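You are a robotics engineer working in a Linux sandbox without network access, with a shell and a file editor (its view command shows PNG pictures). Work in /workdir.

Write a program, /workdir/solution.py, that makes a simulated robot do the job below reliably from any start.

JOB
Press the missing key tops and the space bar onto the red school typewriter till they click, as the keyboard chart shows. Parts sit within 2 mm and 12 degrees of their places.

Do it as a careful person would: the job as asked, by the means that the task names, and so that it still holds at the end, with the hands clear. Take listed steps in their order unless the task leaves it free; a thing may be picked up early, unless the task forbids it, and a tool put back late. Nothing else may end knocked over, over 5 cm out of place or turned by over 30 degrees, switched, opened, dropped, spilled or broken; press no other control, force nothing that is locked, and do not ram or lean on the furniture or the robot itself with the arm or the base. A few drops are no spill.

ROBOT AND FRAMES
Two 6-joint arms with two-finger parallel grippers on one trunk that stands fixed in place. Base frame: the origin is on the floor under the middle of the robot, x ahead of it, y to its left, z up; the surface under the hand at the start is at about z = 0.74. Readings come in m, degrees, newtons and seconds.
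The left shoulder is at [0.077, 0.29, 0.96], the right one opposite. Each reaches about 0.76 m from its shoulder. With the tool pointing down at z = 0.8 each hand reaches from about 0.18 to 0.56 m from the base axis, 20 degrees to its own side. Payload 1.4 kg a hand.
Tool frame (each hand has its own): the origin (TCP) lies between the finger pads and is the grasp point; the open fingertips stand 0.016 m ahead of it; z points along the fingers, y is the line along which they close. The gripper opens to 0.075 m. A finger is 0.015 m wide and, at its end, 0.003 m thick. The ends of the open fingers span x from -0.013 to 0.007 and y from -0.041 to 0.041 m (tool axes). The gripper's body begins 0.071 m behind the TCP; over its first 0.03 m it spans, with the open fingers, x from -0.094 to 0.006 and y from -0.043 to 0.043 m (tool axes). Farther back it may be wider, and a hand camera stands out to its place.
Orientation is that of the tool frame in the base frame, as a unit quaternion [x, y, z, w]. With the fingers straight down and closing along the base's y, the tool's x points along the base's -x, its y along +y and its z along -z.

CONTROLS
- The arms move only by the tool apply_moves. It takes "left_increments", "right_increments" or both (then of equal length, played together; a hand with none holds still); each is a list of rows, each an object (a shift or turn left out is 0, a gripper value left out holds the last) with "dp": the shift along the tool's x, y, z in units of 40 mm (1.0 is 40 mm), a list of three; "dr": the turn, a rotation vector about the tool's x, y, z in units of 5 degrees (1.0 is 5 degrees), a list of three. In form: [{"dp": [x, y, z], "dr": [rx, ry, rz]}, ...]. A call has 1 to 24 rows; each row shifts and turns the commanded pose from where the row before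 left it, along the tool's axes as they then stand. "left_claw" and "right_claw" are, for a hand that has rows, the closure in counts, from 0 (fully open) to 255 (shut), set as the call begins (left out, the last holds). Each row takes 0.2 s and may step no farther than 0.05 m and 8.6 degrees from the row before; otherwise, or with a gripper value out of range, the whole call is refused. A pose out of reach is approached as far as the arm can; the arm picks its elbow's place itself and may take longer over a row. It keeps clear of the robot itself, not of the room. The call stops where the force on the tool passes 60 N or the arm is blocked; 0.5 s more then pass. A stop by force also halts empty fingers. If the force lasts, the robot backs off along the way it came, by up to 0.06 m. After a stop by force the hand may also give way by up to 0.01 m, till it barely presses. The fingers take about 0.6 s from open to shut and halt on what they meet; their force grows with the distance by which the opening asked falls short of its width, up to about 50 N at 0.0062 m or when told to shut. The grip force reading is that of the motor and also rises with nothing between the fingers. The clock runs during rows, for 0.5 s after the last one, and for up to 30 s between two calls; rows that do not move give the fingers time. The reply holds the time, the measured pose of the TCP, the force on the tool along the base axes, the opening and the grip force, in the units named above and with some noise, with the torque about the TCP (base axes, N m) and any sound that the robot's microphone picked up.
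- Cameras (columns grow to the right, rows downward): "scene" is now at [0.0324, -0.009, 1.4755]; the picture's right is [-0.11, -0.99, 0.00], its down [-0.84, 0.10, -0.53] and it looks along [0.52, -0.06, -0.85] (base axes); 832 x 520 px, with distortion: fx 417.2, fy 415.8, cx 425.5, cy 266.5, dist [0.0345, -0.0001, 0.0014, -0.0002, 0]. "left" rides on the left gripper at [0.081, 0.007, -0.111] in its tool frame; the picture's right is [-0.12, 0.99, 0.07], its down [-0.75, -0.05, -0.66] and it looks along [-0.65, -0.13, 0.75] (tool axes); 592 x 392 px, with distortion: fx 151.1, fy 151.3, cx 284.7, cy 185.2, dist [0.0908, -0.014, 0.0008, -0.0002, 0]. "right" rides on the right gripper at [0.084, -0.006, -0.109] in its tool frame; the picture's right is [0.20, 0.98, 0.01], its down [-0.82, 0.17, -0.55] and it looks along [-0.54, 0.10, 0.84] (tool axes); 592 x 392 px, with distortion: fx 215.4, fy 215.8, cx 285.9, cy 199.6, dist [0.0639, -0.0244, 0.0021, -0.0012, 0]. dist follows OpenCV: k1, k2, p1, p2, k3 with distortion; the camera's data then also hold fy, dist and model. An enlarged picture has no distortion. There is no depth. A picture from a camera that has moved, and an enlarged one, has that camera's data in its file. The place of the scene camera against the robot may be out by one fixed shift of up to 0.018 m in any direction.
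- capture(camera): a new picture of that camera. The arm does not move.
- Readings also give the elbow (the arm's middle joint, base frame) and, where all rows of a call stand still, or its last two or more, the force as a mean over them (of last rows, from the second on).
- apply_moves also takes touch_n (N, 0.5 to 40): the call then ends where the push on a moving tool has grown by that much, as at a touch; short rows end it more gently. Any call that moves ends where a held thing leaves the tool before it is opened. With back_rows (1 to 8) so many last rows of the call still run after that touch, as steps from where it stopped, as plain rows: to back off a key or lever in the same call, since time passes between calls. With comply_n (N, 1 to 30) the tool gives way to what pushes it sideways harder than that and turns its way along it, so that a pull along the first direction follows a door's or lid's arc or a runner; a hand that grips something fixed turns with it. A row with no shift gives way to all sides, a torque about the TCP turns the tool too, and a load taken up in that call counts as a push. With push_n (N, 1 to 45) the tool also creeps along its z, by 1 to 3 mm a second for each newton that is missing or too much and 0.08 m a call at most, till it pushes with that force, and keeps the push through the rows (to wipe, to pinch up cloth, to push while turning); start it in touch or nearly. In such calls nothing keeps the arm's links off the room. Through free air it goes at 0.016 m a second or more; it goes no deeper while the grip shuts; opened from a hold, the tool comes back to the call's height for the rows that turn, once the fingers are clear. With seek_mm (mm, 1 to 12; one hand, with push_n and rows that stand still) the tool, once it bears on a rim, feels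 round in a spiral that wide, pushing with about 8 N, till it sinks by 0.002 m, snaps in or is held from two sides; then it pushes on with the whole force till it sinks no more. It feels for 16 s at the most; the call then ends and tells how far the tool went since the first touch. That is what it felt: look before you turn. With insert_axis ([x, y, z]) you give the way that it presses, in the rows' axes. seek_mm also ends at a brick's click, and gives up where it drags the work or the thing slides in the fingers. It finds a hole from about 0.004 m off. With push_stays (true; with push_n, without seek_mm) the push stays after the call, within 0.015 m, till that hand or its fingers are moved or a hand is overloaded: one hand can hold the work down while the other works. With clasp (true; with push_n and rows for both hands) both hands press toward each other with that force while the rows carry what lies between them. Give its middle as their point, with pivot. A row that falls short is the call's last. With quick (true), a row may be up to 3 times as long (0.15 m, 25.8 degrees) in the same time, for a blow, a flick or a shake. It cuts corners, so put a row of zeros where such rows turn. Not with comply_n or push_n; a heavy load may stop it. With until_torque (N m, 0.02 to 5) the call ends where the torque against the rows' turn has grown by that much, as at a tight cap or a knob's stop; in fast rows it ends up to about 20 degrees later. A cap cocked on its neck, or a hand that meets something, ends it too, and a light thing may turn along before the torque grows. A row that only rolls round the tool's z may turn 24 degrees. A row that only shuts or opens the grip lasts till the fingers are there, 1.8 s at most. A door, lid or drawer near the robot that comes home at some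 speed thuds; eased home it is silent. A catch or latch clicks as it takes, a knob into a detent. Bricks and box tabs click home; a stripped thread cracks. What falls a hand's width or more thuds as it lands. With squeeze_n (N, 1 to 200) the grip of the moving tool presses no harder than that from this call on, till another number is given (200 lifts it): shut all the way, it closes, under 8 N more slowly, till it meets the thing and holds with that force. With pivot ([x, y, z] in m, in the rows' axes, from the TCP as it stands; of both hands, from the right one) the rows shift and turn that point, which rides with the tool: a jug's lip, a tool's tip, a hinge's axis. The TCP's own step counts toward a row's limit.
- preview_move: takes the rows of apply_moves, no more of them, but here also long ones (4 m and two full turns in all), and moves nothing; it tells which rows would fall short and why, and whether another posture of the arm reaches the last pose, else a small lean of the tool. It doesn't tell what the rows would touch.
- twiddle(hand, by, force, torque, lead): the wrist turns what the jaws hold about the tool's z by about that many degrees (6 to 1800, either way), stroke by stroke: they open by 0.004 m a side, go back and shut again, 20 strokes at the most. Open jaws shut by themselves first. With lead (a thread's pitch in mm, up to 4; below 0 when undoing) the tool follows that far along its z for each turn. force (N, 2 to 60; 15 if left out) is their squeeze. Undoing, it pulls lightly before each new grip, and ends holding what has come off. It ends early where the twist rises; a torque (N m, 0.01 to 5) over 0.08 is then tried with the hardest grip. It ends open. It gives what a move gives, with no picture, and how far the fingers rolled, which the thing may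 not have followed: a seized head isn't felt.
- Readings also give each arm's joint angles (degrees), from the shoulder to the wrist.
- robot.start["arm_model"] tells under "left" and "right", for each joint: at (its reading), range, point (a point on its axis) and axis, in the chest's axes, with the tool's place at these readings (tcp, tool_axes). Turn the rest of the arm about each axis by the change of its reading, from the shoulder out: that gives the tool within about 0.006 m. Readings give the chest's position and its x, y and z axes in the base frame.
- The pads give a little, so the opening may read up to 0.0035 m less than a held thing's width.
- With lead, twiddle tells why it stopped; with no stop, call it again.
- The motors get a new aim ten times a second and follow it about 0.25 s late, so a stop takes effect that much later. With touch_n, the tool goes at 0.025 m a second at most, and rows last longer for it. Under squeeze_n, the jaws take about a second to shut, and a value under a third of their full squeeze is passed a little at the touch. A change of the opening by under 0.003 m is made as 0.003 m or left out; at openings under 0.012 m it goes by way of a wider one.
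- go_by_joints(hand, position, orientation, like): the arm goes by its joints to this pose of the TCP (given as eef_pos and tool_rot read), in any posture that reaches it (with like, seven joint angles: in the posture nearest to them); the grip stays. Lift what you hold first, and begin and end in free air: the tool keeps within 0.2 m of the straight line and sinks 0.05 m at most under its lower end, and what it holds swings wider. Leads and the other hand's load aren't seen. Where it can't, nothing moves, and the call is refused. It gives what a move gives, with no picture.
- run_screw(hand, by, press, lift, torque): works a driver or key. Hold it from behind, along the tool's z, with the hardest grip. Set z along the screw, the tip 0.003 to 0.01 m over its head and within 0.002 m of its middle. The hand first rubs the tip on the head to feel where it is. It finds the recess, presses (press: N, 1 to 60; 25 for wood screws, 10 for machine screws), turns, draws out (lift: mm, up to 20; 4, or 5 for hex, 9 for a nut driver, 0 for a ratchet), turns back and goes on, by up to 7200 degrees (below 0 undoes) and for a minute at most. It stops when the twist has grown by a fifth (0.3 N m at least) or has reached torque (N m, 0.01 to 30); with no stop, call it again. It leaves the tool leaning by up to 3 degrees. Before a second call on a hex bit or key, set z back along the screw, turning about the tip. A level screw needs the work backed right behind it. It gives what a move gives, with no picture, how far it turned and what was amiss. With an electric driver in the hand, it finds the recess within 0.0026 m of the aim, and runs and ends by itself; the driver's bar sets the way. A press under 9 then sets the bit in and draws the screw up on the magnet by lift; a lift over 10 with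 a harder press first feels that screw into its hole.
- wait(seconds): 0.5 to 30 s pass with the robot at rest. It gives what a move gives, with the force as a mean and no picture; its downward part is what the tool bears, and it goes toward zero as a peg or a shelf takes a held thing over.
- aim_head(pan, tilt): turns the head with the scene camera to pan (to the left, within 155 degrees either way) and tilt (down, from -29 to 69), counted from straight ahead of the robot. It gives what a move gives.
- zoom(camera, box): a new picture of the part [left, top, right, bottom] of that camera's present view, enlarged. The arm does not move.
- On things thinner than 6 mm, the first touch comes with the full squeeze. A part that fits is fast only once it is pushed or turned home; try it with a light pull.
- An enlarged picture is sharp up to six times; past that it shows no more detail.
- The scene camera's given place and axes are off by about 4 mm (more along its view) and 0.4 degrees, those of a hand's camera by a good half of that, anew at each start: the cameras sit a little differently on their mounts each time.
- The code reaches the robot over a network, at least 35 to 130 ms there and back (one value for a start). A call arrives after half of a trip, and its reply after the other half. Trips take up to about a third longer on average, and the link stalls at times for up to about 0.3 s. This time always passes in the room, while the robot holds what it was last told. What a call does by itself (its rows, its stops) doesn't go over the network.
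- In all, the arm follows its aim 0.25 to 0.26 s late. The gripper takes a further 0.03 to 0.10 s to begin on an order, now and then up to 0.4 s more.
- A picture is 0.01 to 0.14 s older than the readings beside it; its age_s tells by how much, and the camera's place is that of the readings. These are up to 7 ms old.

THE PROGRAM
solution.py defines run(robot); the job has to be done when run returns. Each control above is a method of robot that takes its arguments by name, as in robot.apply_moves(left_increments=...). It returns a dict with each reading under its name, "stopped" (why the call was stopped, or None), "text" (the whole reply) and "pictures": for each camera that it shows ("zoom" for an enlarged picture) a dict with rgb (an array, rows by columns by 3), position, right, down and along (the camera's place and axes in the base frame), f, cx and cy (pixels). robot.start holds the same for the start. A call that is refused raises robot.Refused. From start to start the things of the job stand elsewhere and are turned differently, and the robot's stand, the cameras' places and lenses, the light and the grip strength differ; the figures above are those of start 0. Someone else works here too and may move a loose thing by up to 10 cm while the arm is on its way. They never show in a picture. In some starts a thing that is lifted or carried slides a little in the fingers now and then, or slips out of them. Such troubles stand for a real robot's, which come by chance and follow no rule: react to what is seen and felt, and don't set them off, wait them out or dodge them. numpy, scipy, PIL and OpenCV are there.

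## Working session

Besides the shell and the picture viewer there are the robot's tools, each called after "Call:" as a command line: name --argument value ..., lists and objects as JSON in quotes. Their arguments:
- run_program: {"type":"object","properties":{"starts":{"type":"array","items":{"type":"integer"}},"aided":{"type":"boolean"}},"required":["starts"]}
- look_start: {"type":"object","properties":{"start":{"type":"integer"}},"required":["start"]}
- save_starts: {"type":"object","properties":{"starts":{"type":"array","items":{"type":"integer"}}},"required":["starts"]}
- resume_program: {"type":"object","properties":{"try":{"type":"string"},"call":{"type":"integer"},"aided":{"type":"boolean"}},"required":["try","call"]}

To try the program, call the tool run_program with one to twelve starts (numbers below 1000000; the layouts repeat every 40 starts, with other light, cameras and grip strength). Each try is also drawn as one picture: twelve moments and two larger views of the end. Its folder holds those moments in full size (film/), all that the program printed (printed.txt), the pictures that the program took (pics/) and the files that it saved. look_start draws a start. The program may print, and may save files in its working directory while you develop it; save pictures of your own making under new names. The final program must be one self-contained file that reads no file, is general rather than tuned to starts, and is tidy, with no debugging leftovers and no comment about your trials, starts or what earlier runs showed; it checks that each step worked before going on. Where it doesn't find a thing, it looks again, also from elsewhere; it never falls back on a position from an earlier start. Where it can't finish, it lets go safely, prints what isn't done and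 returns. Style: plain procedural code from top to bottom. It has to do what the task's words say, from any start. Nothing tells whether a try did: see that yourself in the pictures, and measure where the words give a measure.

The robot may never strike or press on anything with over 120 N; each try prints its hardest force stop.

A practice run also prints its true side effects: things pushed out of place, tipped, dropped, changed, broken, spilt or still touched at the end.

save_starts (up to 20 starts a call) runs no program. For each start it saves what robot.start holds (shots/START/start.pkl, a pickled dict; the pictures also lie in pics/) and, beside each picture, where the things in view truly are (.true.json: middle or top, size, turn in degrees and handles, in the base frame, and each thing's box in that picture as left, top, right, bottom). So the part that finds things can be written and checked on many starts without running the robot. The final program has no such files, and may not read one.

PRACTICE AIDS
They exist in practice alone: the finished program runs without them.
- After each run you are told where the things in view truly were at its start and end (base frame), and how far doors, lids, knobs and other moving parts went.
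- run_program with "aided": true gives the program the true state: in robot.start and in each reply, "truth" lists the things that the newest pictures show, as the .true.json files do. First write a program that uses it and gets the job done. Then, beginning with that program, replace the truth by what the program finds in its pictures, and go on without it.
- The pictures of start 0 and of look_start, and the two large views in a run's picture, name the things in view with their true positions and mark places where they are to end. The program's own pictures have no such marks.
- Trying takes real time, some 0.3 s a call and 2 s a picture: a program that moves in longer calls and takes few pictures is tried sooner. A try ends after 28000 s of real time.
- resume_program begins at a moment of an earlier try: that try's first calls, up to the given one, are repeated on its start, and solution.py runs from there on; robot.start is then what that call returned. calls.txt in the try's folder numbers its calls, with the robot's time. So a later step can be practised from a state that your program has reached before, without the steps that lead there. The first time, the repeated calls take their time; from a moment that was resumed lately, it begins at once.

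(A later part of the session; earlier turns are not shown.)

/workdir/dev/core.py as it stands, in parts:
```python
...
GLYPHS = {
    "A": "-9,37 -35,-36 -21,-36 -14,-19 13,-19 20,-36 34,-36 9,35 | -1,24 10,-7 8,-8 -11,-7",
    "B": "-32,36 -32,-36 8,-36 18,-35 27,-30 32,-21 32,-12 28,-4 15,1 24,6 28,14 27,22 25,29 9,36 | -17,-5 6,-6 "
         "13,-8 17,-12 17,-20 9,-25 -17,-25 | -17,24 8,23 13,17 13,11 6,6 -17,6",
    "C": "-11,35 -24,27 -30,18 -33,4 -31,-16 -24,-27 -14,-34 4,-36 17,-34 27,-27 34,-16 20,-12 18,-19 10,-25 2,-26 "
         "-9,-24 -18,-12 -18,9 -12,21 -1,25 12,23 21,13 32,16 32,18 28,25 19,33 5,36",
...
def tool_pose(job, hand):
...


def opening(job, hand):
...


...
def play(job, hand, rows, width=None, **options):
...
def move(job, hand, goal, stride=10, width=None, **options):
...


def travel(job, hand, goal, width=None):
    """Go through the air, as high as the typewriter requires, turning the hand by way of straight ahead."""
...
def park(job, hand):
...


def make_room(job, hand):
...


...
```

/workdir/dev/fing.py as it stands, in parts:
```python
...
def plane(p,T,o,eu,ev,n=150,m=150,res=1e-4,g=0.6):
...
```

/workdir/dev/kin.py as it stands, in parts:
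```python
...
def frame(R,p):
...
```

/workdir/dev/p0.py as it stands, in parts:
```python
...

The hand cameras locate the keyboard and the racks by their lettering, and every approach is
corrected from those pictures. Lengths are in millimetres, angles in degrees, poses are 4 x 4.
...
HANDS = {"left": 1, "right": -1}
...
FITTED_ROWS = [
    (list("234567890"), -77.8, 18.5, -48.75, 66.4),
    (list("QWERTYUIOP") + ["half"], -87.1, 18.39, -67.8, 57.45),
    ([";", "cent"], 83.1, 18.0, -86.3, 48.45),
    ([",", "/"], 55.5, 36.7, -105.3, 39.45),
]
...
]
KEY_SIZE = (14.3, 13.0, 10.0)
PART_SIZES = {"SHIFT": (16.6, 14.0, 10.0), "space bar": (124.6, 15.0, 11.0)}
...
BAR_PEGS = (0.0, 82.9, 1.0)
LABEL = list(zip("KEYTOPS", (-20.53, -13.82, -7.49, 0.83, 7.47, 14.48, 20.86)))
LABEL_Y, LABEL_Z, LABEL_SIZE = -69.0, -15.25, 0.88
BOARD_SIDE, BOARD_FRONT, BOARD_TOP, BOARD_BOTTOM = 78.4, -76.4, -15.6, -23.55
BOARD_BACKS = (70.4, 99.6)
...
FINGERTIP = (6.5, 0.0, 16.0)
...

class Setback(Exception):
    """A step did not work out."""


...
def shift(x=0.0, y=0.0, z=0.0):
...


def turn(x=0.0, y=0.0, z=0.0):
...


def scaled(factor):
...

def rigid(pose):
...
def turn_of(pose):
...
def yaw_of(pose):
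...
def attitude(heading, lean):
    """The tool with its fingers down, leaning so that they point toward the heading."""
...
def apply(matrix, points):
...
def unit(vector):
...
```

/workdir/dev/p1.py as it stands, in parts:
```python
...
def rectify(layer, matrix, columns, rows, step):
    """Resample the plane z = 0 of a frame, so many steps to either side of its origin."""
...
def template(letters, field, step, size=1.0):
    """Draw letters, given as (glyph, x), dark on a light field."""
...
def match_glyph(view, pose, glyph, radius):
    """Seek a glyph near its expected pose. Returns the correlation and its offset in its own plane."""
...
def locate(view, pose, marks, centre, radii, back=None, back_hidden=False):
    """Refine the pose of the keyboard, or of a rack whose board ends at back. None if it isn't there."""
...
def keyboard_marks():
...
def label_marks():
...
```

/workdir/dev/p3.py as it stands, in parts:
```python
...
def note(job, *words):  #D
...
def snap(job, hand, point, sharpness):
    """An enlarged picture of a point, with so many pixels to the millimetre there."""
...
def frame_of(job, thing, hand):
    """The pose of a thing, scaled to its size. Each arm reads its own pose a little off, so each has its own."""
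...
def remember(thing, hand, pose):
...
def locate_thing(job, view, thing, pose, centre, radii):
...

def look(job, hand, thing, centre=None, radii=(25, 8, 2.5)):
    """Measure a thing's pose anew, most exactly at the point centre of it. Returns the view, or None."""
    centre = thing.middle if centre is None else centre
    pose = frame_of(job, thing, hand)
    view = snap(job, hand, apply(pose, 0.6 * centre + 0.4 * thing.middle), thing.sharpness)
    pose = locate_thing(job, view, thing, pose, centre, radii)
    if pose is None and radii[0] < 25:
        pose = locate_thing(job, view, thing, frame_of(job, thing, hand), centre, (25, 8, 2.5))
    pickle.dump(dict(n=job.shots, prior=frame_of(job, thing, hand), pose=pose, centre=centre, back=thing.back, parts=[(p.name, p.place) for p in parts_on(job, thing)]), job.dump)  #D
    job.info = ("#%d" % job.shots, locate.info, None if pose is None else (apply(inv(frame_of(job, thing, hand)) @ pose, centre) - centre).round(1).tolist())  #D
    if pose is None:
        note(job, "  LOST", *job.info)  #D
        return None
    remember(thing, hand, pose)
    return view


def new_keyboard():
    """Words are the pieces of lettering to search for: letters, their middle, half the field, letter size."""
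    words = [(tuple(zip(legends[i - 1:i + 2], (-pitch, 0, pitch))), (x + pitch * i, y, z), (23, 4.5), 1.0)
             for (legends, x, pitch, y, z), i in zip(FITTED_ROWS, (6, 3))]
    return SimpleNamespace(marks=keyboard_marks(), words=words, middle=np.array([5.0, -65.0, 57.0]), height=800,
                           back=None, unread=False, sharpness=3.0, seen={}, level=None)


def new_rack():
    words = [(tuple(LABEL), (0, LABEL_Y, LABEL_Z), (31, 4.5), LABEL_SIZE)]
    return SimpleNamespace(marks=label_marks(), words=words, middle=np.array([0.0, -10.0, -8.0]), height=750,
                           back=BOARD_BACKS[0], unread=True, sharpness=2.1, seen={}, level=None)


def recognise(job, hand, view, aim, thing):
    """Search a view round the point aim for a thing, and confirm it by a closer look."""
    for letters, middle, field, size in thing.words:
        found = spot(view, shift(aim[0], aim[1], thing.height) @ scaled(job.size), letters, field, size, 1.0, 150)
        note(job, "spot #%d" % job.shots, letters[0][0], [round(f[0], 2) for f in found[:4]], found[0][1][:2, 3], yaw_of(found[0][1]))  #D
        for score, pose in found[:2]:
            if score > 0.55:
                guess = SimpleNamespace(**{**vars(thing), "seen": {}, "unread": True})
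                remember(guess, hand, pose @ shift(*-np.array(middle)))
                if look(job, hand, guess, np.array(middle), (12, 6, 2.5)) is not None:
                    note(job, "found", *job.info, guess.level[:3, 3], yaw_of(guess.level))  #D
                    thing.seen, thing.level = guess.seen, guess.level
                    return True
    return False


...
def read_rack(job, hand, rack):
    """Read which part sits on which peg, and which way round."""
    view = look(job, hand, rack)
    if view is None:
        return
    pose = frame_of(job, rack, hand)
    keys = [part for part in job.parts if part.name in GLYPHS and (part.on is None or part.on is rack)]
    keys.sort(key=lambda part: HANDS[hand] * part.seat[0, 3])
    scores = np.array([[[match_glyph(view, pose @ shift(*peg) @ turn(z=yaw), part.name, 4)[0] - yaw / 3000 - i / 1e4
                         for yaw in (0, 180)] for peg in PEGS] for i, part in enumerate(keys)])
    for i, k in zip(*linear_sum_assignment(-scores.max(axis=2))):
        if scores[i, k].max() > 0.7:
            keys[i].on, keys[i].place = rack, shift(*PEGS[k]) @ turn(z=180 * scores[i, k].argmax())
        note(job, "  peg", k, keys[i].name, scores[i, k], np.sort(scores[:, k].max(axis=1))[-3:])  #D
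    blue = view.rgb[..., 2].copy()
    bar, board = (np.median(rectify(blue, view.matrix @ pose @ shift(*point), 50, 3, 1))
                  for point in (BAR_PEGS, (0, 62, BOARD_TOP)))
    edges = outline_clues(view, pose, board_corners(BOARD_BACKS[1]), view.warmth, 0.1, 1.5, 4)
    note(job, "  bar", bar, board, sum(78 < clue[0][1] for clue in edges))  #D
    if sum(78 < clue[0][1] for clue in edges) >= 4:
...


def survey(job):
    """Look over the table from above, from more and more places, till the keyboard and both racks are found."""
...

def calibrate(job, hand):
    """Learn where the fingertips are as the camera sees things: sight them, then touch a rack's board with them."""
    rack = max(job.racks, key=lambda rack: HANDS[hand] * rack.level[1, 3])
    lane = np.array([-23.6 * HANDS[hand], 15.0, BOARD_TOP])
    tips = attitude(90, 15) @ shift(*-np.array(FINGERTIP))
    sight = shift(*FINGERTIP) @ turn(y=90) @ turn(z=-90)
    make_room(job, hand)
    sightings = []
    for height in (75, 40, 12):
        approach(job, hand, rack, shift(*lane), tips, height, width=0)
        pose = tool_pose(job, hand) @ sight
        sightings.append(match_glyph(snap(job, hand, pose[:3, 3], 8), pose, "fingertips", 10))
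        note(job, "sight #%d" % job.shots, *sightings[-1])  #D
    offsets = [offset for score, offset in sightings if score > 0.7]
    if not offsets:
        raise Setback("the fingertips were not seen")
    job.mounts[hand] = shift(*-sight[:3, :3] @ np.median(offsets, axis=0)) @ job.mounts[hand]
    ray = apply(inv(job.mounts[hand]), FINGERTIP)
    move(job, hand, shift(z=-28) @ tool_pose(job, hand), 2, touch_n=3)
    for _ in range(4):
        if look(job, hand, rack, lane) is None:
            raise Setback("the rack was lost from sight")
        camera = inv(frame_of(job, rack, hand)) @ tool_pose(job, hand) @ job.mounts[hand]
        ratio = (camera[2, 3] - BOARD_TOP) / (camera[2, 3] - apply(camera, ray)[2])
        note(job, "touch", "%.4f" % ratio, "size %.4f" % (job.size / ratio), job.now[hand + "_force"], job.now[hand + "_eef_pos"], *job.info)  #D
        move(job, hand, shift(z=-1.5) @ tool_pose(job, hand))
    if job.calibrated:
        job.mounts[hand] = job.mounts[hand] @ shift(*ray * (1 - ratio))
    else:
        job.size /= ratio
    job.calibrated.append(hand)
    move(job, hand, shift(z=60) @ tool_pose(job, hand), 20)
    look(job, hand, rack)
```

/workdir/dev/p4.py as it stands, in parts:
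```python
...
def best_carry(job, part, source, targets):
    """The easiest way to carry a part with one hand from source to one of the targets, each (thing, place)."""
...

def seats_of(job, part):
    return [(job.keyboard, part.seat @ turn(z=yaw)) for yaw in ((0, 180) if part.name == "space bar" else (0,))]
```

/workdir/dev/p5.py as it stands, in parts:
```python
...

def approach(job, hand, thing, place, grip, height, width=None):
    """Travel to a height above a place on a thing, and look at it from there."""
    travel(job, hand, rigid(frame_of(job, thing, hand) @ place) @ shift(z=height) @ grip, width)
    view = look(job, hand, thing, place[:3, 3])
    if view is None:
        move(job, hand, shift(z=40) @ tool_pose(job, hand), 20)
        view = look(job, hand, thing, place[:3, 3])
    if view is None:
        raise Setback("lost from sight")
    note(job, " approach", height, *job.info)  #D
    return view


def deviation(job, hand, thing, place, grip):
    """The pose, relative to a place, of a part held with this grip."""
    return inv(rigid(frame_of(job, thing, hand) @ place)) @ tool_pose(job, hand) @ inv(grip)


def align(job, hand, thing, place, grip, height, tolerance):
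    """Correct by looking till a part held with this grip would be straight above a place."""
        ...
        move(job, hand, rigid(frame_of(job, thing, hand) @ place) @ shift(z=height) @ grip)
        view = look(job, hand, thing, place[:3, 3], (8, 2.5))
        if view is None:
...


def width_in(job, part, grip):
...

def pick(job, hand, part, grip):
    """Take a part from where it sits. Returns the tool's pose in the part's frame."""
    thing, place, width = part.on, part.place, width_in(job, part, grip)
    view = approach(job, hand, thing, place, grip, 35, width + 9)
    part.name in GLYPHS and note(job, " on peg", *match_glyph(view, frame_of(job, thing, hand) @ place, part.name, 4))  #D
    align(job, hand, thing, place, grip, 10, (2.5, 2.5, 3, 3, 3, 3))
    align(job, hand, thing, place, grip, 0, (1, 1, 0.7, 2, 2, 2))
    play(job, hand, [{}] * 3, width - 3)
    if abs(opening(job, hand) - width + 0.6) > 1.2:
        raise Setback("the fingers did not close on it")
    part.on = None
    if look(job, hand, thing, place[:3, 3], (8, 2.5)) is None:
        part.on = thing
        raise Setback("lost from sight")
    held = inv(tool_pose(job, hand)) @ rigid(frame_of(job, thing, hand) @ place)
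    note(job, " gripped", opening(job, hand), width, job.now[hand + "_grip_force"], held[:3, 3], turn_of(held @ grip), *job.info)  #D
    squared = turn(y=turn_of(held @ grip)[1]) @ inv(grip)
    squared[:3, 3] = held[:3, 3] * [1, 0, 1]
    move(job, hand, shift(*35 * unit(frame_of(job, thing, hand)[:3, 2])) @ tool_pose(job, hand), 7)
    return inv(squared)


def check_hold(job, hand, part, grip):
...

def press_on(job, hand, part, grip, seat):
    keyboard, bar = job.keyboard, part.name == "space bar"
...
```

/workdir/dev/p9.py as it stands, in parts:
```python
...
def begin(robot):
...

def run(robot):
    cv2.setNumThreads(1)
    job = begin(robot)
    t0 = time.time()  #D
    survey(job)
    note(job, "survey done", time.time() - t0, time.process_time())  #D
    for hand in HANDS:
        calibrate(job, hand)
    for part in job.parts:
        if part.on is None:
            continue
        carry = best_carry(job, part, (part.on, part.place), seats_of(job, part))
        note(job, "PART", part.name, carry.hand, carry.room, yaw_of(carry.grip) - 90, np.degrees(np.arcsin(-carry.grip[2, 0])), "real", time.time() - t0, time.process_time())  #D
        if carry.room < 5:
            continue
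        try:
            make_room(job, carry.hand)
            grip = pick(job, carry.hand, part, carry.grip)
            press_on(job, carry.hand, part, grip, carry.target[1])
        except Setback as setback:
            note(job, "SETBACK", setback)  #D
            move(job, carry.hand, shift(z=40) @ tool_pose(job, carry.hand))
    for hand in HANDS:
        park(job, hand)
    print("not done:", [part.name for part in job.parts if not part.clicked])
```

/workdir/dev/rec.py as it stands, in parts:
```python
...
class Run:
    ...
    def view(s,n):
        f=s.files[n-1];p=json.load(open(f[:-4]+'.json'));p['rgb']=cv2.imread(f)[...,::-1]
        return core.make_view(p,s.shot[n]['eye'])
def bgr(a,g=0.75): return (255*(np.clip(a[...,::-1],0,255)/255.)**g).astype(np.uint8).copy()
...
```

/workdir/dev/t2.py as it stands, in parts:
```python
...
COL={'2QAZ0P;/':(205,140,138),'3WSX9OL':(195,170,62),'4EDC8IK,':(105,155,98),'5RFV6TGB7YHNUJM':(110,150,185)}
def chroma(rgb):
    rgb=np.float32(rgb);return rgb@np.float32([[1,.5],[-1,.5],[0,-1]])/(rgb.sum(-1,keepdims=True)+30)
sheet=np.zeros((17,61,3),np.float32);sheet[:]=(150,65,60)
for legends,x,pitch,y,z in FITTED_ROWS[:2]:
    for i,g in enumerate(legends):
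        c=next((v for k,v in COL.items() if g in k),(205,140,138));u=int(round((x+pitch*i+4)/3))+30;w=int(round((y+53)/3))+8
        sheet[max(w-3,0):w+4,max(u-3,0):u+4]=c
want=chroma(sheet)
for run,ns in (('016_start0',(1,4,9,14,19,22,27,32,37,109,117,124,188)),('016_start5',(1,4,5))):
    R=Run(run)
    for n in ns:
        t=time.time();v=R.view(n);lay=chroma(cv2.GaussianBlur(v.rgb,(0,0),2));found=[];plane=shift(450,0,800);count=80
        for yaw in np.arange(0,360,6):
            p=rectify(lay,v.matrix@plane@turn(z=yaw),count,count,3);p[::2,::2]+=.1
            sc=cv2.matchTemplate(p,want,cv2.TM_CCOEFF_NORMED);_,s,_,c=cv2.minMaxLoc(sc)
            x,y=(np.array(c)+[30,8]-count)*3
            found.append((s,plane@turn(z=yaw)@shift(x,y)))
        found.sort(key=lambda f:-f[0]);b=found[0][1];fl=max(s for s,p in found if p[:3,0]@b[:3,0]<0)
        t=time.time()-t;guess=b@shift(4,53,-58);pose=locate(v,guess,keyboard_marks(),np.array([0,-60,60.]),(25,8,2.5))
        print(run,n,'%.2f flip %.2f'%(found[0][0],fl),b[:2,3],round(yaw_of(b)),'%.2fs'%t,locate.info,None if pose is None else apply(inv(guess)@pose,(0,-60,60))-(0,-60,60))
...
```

View /workdir/tmp/a.png

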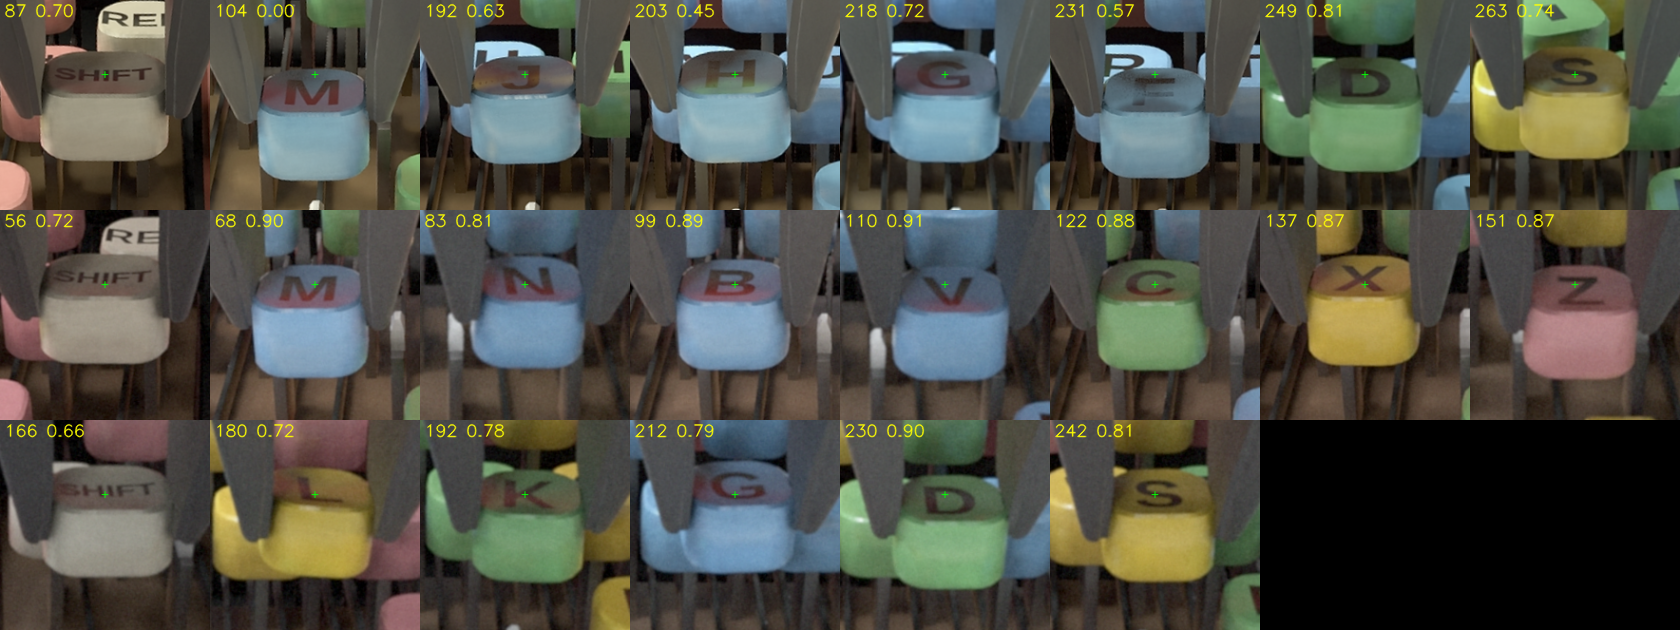

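```bash
cd /workdir/dev && mkdir -p old && cp p?.py old/ && python3 - <<'E'
import re
def sub(f,a,b):
    s=open(f).read();assert s.count(a)==1,(f,a,s.count(a));open(f,'w').write(s.replace(a,b))
def func(f,name,new):
    s=open(f).read();m=re.search(r'^def %s\(.*?(?=^\n\n|\Z)'%name,s,re.S|re.M);assert m,name
    open(f,'w').write(s[:m.start()]+(new.strip('\n')+'\n' if new.strip() else '')+s[m.end()+(0 if new.strip() else 2):])
open('ed.py','w').write('''import re
def sub(f,a,b):
    s=open(f).read();assert s.count(a)==1,(f,a,s.count(a));open(f,'w').write(s.replace(a,b))
def func(f,name,new):
    s=open(f).read();m=re.search(r'^def %s\\(.*?(?=^\\n\\n|\\Z)'%name,s,re.S|re.M);assert m,name
    open(f,'w').write(s[:m.start()]+(new.strip('\\n')+'\\n' if new.strip() else '')+s[m.end()+(0 if new.strip() else 2):])
''')
sub('p0.py','KEY_SIZE = ','''COLOURS = {"2QAZ0P": (205, 140, 138), "3WSX9OL": (195, 170, 62), "4EDC8IK": (105, 155, 98),
           "5RFV6TGB7YHNUJM": (110, 150, 185)}
IVORY, RED = (205, 200, 180), (150, 65, 60)
KEY_SIZE = ''')
func('p1.py','make_view','''
def chroma(rgb):
    rgb = np.float32(rgb)
    return rgb @ np.float32([[1, 0.5], [-1, 0.5], [0, -1]]) / (rgb.sum(axis=-1, keepdims=True) + 30)


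def colour_of(name):
    return next((colour for legends, colour in COLOURS.items() if name in legends), IVORY)


def make_view(picture, eye):
    """Prepare a picture taken from the camera pose eye. White glare does not show in its colour layer."""
    rgb = picture["rgb"].astype(np.float32)
    red, green, blue = cv2.split(rgb)
    lens = np.array([[picture["f"], 0, picture["cx"]], [0, picture["f"], picture["cy"]], [0, 0, 1]])
    colour = cv2.max(cv2.max(red, green), blue) - 0.9 * cv2.min(cv2.min(red, green), blue)
    return SimpleNamespace(eye=eye[:3, 3], matrix=lens @ inv(eye)[:3], focal=picture["f"], rgb=rgb,
                           grey=green, colour=colour, warmth=(red - blue) / (red + blue + 10))
''')
func('p1.py','spot','''
def spot(view, layer, wanted, plane, step, extent):
    """Search a level plane for a pattern that is turned any way. Returns the best correlation and its pose."""
    count = int(extent / step)
    layer = cv2.GaussianBlur(layer, (0, 0), 0.4 * step * view.focal / norm(plane[:3, 3] - view.eye))
    found = []
    for yaw in np.arange(0, 360, 250 / wanted.shape[1]):
        patch = rectify(layer, view.matrix @ plane @ turn(z=yaw), count, count, step)
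        patch[::2, ::2] += layer.std() / 4
        _, score, _, corner = cv2.minMaxLoc(cv2.matchTemplate(patch, wanted, cv2.TM_CCOEFF_NORMED))
        x, y = (np.array(corner) + np.array(wanted.shape[1::-1]) // 2 - count) * step
        found.append((score, plane @ turn(z=yaw) @ shift(x, y)))
    return max(found, key=lambda item: item[0])


def spot_keyboard(view, aim, size):
    """A first guess of the keyboard's pose, from the colours of its two full rows and the housing behind them."""
    middle, step = np.array([-4, -53, 58]), 3
    sheet = np.full((17, 61, 3), RED)
    for legends, x, pitch, y, _ in FITTED_ROWS[:2]:
        for i, name in enumerate(legends[:10]):
            column, row = np.round(([x + pitch * i, y] - middle[:2]) / step).astype(int) + [30, 8]
            sheet[max(row - 3, 0):row + 4, max(column - 3, 0):] = colour_of(name)
    score, pose = spot(view, chroma(view.rgb), chroma(sheet), shift(*aim[:2], 800) @ scaled(size), step, 270)
    spot.score = score  #D
    return pose @ shift(*-middle) if score > 0.62 else None


def spot_rack(view, aim, size):
    """A first guess of a rack's pose, from its label."""
    wanted = template(tuple(LABEL), (31, 4.5), 1.0, LABEL_SIZE)
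    score, pose = spot(view, view.grey, wanted, shift(*aim[:2], 752) @ scaled(size), 1.0, 170)
    spot.score = score  #D
    return pose @ shift(0, -LABEL_Y, -LABEL_Z) if score > 0.58 else None
''')
func('p3.py','new_keyboard','''
def new_keyboard():
    return SimpleNamespace(spot=spot_keyboard, marks=keyboard_marks(), middle=np.array([5.0, -65.0, 57.0]),
                           back=None, unread=False, sharpness=3.0, seen={}, level=None)
''')
func('p3.py','new_rack','''
def new_rack():
    return SimpleNamespace(spot=spot_rack, marks=label_marks(), middle=np.array([0.0, -10.0, -8.0]),
                           back=BOARD_BACKS[0], unread=True, sharpness=2.1, seen={}, level=None)
''')
func('p3.py','recognise','''
def recognise(job, hand, view, aim, thing):
    """Search a view round the point aim for a thing, and confirm it by a closer look."""
    pose = thing.spot(view, aim, job.size)
    note(job, "spot #%d" % job.shots, thing.spot.__name__, spot.score)  #D
    if pose is not None:
        pose = locate_thing(job, snap(job, hand, apply(pose, thing.middle), 2.1), thing, pose, thing.middle, FAR)
    if pose is not None:
        remember(thing, hand, pose)
        note(job, "found #%d" % job.shots, locate.info, thing.level[:3, 3], yaw_of(thing.level))  #D
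    return pose is not None
''')
sub('p3.py','radii=(25, 8, 2.5)):','radii=FAR):')
sub('p3.py','''    if pose is None and radii[0] < 25:
        pose = locate_thing(job, view, thing, frame_of(job, thing, hand), centre, (25, 8, 2.5))''','''    if pose is None and radii is NEAR:
        pose = locate_thing(job, view, thing, frame_of(job, thing, hand), centre, FAR)''')
sub('p0.py','\n\nclass Setback','''
# How far from their expected places marks are sought, pass by pass.
FAR, NEAR = (25, 8, 2.5), (8, 2.5)


class Setback''')
sub('p3.py','''    blue = view.rgb[..., 2].copy()
    bar, board = (np.median(rectify(blue, view.matrix @ pose @ shift(*point), 50, 3, 1))
                  for point in (BAR_PEGS, (0, 62, BOARD_TOP)))
''','')
sub('p3.py','note(job, "  bar", bar, board, ','note(job, "  bar", ')
sub('p3.py','''        note(job, "  peg", k, keys[i].name, scores[i, k], np.sort(scores[:, k].max(axis=1))[-3:])  #D''','''        note(job, "  peg", k, keys[i].name, scores[i, k])  #D''')
func('p3.py','calibrate','''
def calibrate(job, hand):
    """Learn where the fingertips are as the camera sees things: sight them, then touch a rack's board with them."""
    rack = max(job.racks, key=lambda rack: HANDS[hand] * rack.level[1, 3])
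    lane = np.array([-23.6 * HANDS[hand], 15.0, BOARD_TOP])
    tips = attitude(90, 15) @ shift(*-np.array(FINGERTIP))
    sight = shift(*FINGERTIP) @ turn(y=90) @ turn(z=-90)
    make_room(job, hand)
    sightings = []
    for height in (75, 40, 12):
        approach(job, hand, rack, shift(*lane), tips, height, width=0)
        pose = tool_pose(job, hand) @ sight
        sightings.append(match_glyph(snap(job, hand, pose[:3, 3], 8), pose, "fingertips", 12))
        note(job, "sight #%d" % job.shots, *sightings[-1])  #D
    score, offset = max(sightings, key=lambda sighting: sighting[0])
    if score < 0.8:
        raise Setback("the fingertips were not seen")
    ray, offset = unit(FINGERTIP - job.mounts[hand][:3, 3]), sight[:3, :3] @ offset
    job.mounts[hand] = shift(*ray * (ray @ offset) - offset) @ job.mounts[hand]
    move(job, hand, shift(z=-30) @ tool_pose(job, hand), 2, touch_n=3)
    move(job, hand, shift(z=-2) @ tool_pose(job, hand))
    if look(job, hand, rack, lane) is None:
        raise Setback("the rack was lost from sight")
    camera = inv(frame_of(job, rack, hand)) @ tool_pose(job, hand) @ job.mounts[hand]
    ray = apply(inv(job.mounts[hand]), FINGERTIP)
    ratio = (camera[2, 3] - BOARD_TOP) / (camera[2, 3] - apply(camera, ray)[2])
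    note(job, "touch", "%.4f" % ratio, "size %.4f" % (job.size / ratio), job.now[hand + "_force"], *job.info)  #D
    job.mounts[hand] = job.mounts[hand] @ shift(*ray * (1 - ratio))
    move(job, hand, shift(z=60) @ tool_pose(job, hand), 20)
    return ratio


def calibrate_both(job):
    """What both cameras misjudge alike is the size of the things."""
    ratio = np.mean([calibrate(job, hand) for hand in HANDS])
    job.size /= ratio
    for hand, mount in job.mounts.items():
        job.mounts[hand] = mount @ shift(*apply(inv(mount), FINGERTIP) * (1 - 1 / ratio))
    note(job, "size %.4f" % job.size)  #D
''')
func('p4.py','seats_of','''
def seats_of(job, part):
    return [(job.keyboard, part.seat @ turn(z=yaw)) for yaw in ((0, 180) if part.name == "space bar" else (0,))]


def plan_carry(job, part):
    """Straight to the part's seat if one hand can do that, else to a bare stem from where the other hand can go on."""
    source, seats = (part.on, part.place), seats_of(job, part)
    plans = [best_carry(job, part, source, seats)]
    if plans[0].room < 10 and part.name != "space bar":
        for other in job.parts[1:]:
            if other is not part and other.on is not job.keyboard:
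                first = best_carry(job, part, source, seats_of(job, other))
                second = best_carry(job, part, first.target, seats)
                first.room, first.merit = min(first.room, second.room), min(first.merit, second.merit) - 5
                plans.append(first)
    return max(plans, key=lambda plan: plan.merit)
''')
func('p5.py','approach','''
def approach(job, hand, thing, place, grip, height, width=None):
    """Travel to a height above a place on a thing, and look at it from there."""
    for attempt in range(3):
        travel(job, hand, rigid(frame_of(job, thing, hand) @ place) @ shift(z=height) @ grip, width)
        view = look(job, hand, thing, place[:3, 3])
        if view is not None:
            note(job, " approach", height, *job.info)  #D
            if norm(deviation(job, hand, thing, place, grip)[:2, 3]) < 25:
                return view
        else:
            aim = apply(thing.level, thing.middle)
            travel(job, hand, shift(-40, 0, 120) @ tool_pose(job, hand))
            if not recognise(job, hand, snap(job, hand, aim, 1.4), aim, thing):
                break
    raise Setback("lost from sight")
''')
func('p5.py','pick','''
def pick(job, hand, part, grip):
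    """Take a part from where it sits. Returns the tool's pose in the part's frame."""
    thing, place, width = part.on, part.place, width_in(job, part, grip)
    spare = 3.5 if thing is job.keyboard else 9
    view = approach(job, hand, thing, place, grip, 35, width + spare)
    part.name in GLYPHS and note(job, " on peg", *match_glyph(view, frame_of(job, thing, hand) @ place, part.name, 4))  #D
    align(job, hand, thing, place, grip, 10, (spare / 3.5, 2.5, 3, 3, 3, 3))
    align(job, hand, thing, place, grip, 0, (1, 1, 0.7, 2, 2, 2))
    play(job, hand, [{}] * 4, width - 4.5)
    if abs(opening(job, hand) - width + 0.8) > 1.2 or look(job, hand, thing, place[:3, 3], NEAR) is None:
        play(job, hand, [{}] * 4, width + spare)
        raise Setback("the fingers did not close on it")
    part.on = hand
    held = inv(tool_pose(job, hand)) @ rigid(frame_of(job, thing, hand) @ place)
    note(job, " gripped", opening(job, hand), width, job.now[hand + "_grip_force"], held[:3, 3], turn_of(held @ grip), *job.info)  #D
    squared = turn(y=turn_of(held @ grip)[1]) @ inv(grip)
    squared[:3, 3] = held[:3, 3] * [1, 0, 1]
    move(job, hand, shift(*35 * unit(frame_of(job, thing, hand)[:3, 2])) @ tool_pose(job, hand), 7)
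    return inv(squared)
''')
func('p5.py','press_on','''
def let_go(job, hand, part, thing, place):
    """Open the fingers no wider than the neighbouring keys allow, and draw them out."""
    width = opening(job, hand)
    for spare in (1.9, 5.2):
        play(job, hand, [{}] * 3, width + spare)
        note(job, " released", job.now[hand + "_force"], width, opening(job, hand), job.now[hand + "_grip_force"])  #D
        if opening(job, hand) > width + 0.5:
            break
    part.on, part.place = thing, place
    move(job, hand, shift(*35 * unit(frame_of(job, thing, hand)[:3, 2])) @ tool_pose(job, hand), 5)


def press_on(job, hand, part, grip, thing, place):
    bar, home = part.name == "space bar", thing is job.keyboard and np.allclose(place[:3, 3], part.seat[:3, 3])
    approach(job, hand, thing, place, grip, 45)
    align(job, hand, thing, place, grip, 18, (2, 2, 3, 3, 3, 3))
    check_hold(job, hand, part, grip)
    align(job, hand, thing, place, grip, 7.5, (0.7, 0.7, 1.2, 2, 0.7, 0.5) if bar else (0.7, 0.7, 1.2, 2, 2, 2))
    up = unit(frame_of(job, thing, hand)[:3, 2])
    job.sounds.clear()
    if home:
        play(job, hand, [{}] * 3, push_n=22, seek_mm=3, insert_axis=(-up @ tool_pose(job, hand)[:3, :3]).tolist())
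        look(job, hand, thing, place[:3, 3], NEAR)
    else:
        align(job, hand, thing, place, grip, 2.2, (1.5, 1.5, 1, 3, 3, 3))
        place = place @ shift(z=0.6)
    off = deviation(job, hand, thing, place, grip)
    note(job, " pushed", off[:3, 3], turn_of(off), job.now[hand + "_force"], opening(job, hand), *job.info)  #D
    let_go(job, hand, part, thing, place)
    part.clicked = "snap" in "".join(job.sounds).split("pop")[-1]
    view = look(job, hand, thing, place[:3, 3], NEAR)
    part.name in GLYPHS and view and note(job, " SEATED", part.name, part.clicked, *match_glyph(view, frame_of(job, thing, hand) @ place, part.name, 5), *job.info)  #D
''')
sub('p5.py','place[:3, 3], (8, 2.5))','place[:3, 3], NEAR)')
func('p9.py','run','''
def run(robot):
    cv2.setNumThreads(1)
    job = begin(robot)
    survey(job)
    calibrate_both(job)
    for part in job.parts:
        for _ in range(2):
            if part.on is None or part.clicked:
                continue
            carry = plan_carry(job, part)
            note(job, "PART", part.name, carry.hand, carry.room, yaw_of(carry.grip) - 90, np.degrees(np.arcsin(-carry.grip[2, 0])), carry.target[1][:2, 3], time.process_time())  #D
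            if carry.room < 3:
                continue
            try:
                make_room(job, carry.hand)
                source = part.on, part.place
                grip = pick(job, carry.hand, part, carry.grip)
                press_on(job, carry.hand, part, grip, *carry.target)
            except Setback as setback:
                note(job, "SETBACK", setback)  #D
                note(job, [t for t in job.truth or [] if part.name.lower() + " " in t["name"] + " "])  #D
                move(job, carry.hand, shift(z=40) @ tool_pose(job, carry.hand))
                if part.on == carry.hand and job.now[carry.hand + "_grip_force"] > 10:
                    try:
                        press_on(job, carry.hand, part, grip, *source)
                    except Setback:
                        return
                else:
                    part.on = None
    for hand in HANDS:
        park(job, hand)
    print("not done:", [part.name for part in job.parts if not part.clicked])
''')
E
python3 build.py; python3 - <<'E'
import sys;sys.path.insert(0,'/workdir/dev')
from rec import *
R=Run('016_start0');print(R.shot[50]['truth'][:2])
E
grep -n "part.on is\|part.on ==" p?.py
```

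```text
[{'name': 'red school typewriter', 'centre': [0.537, -0.037, 0.816], 'size': [0.35, 0.288, 0.151], 'yaw': -87.0, 'tilt': 0, 'foot_top_z': [0.74, 0.891]}, {'name': 'space bar', 'centre': [0.507, -0.298, 0.762], 'size': [0.125, 0.015, 0.011], 'yaw': -87.0, 'tilt': 0, 'foot_top_z': [0.756, 0.767]}]
p3.py:36:    return [part for part in job.parts if part.on is thing]
p3.py:100:    keys = [part for part in job.parts if part.name in GLYPHS and (part.on is None or part.on is rack)]
p9.py:26:            if part.on is None or part.clicked:
p9.py:41:                if part.on == carry.hand and job.now[carry.hand + "_grip_force"] > 10:
```

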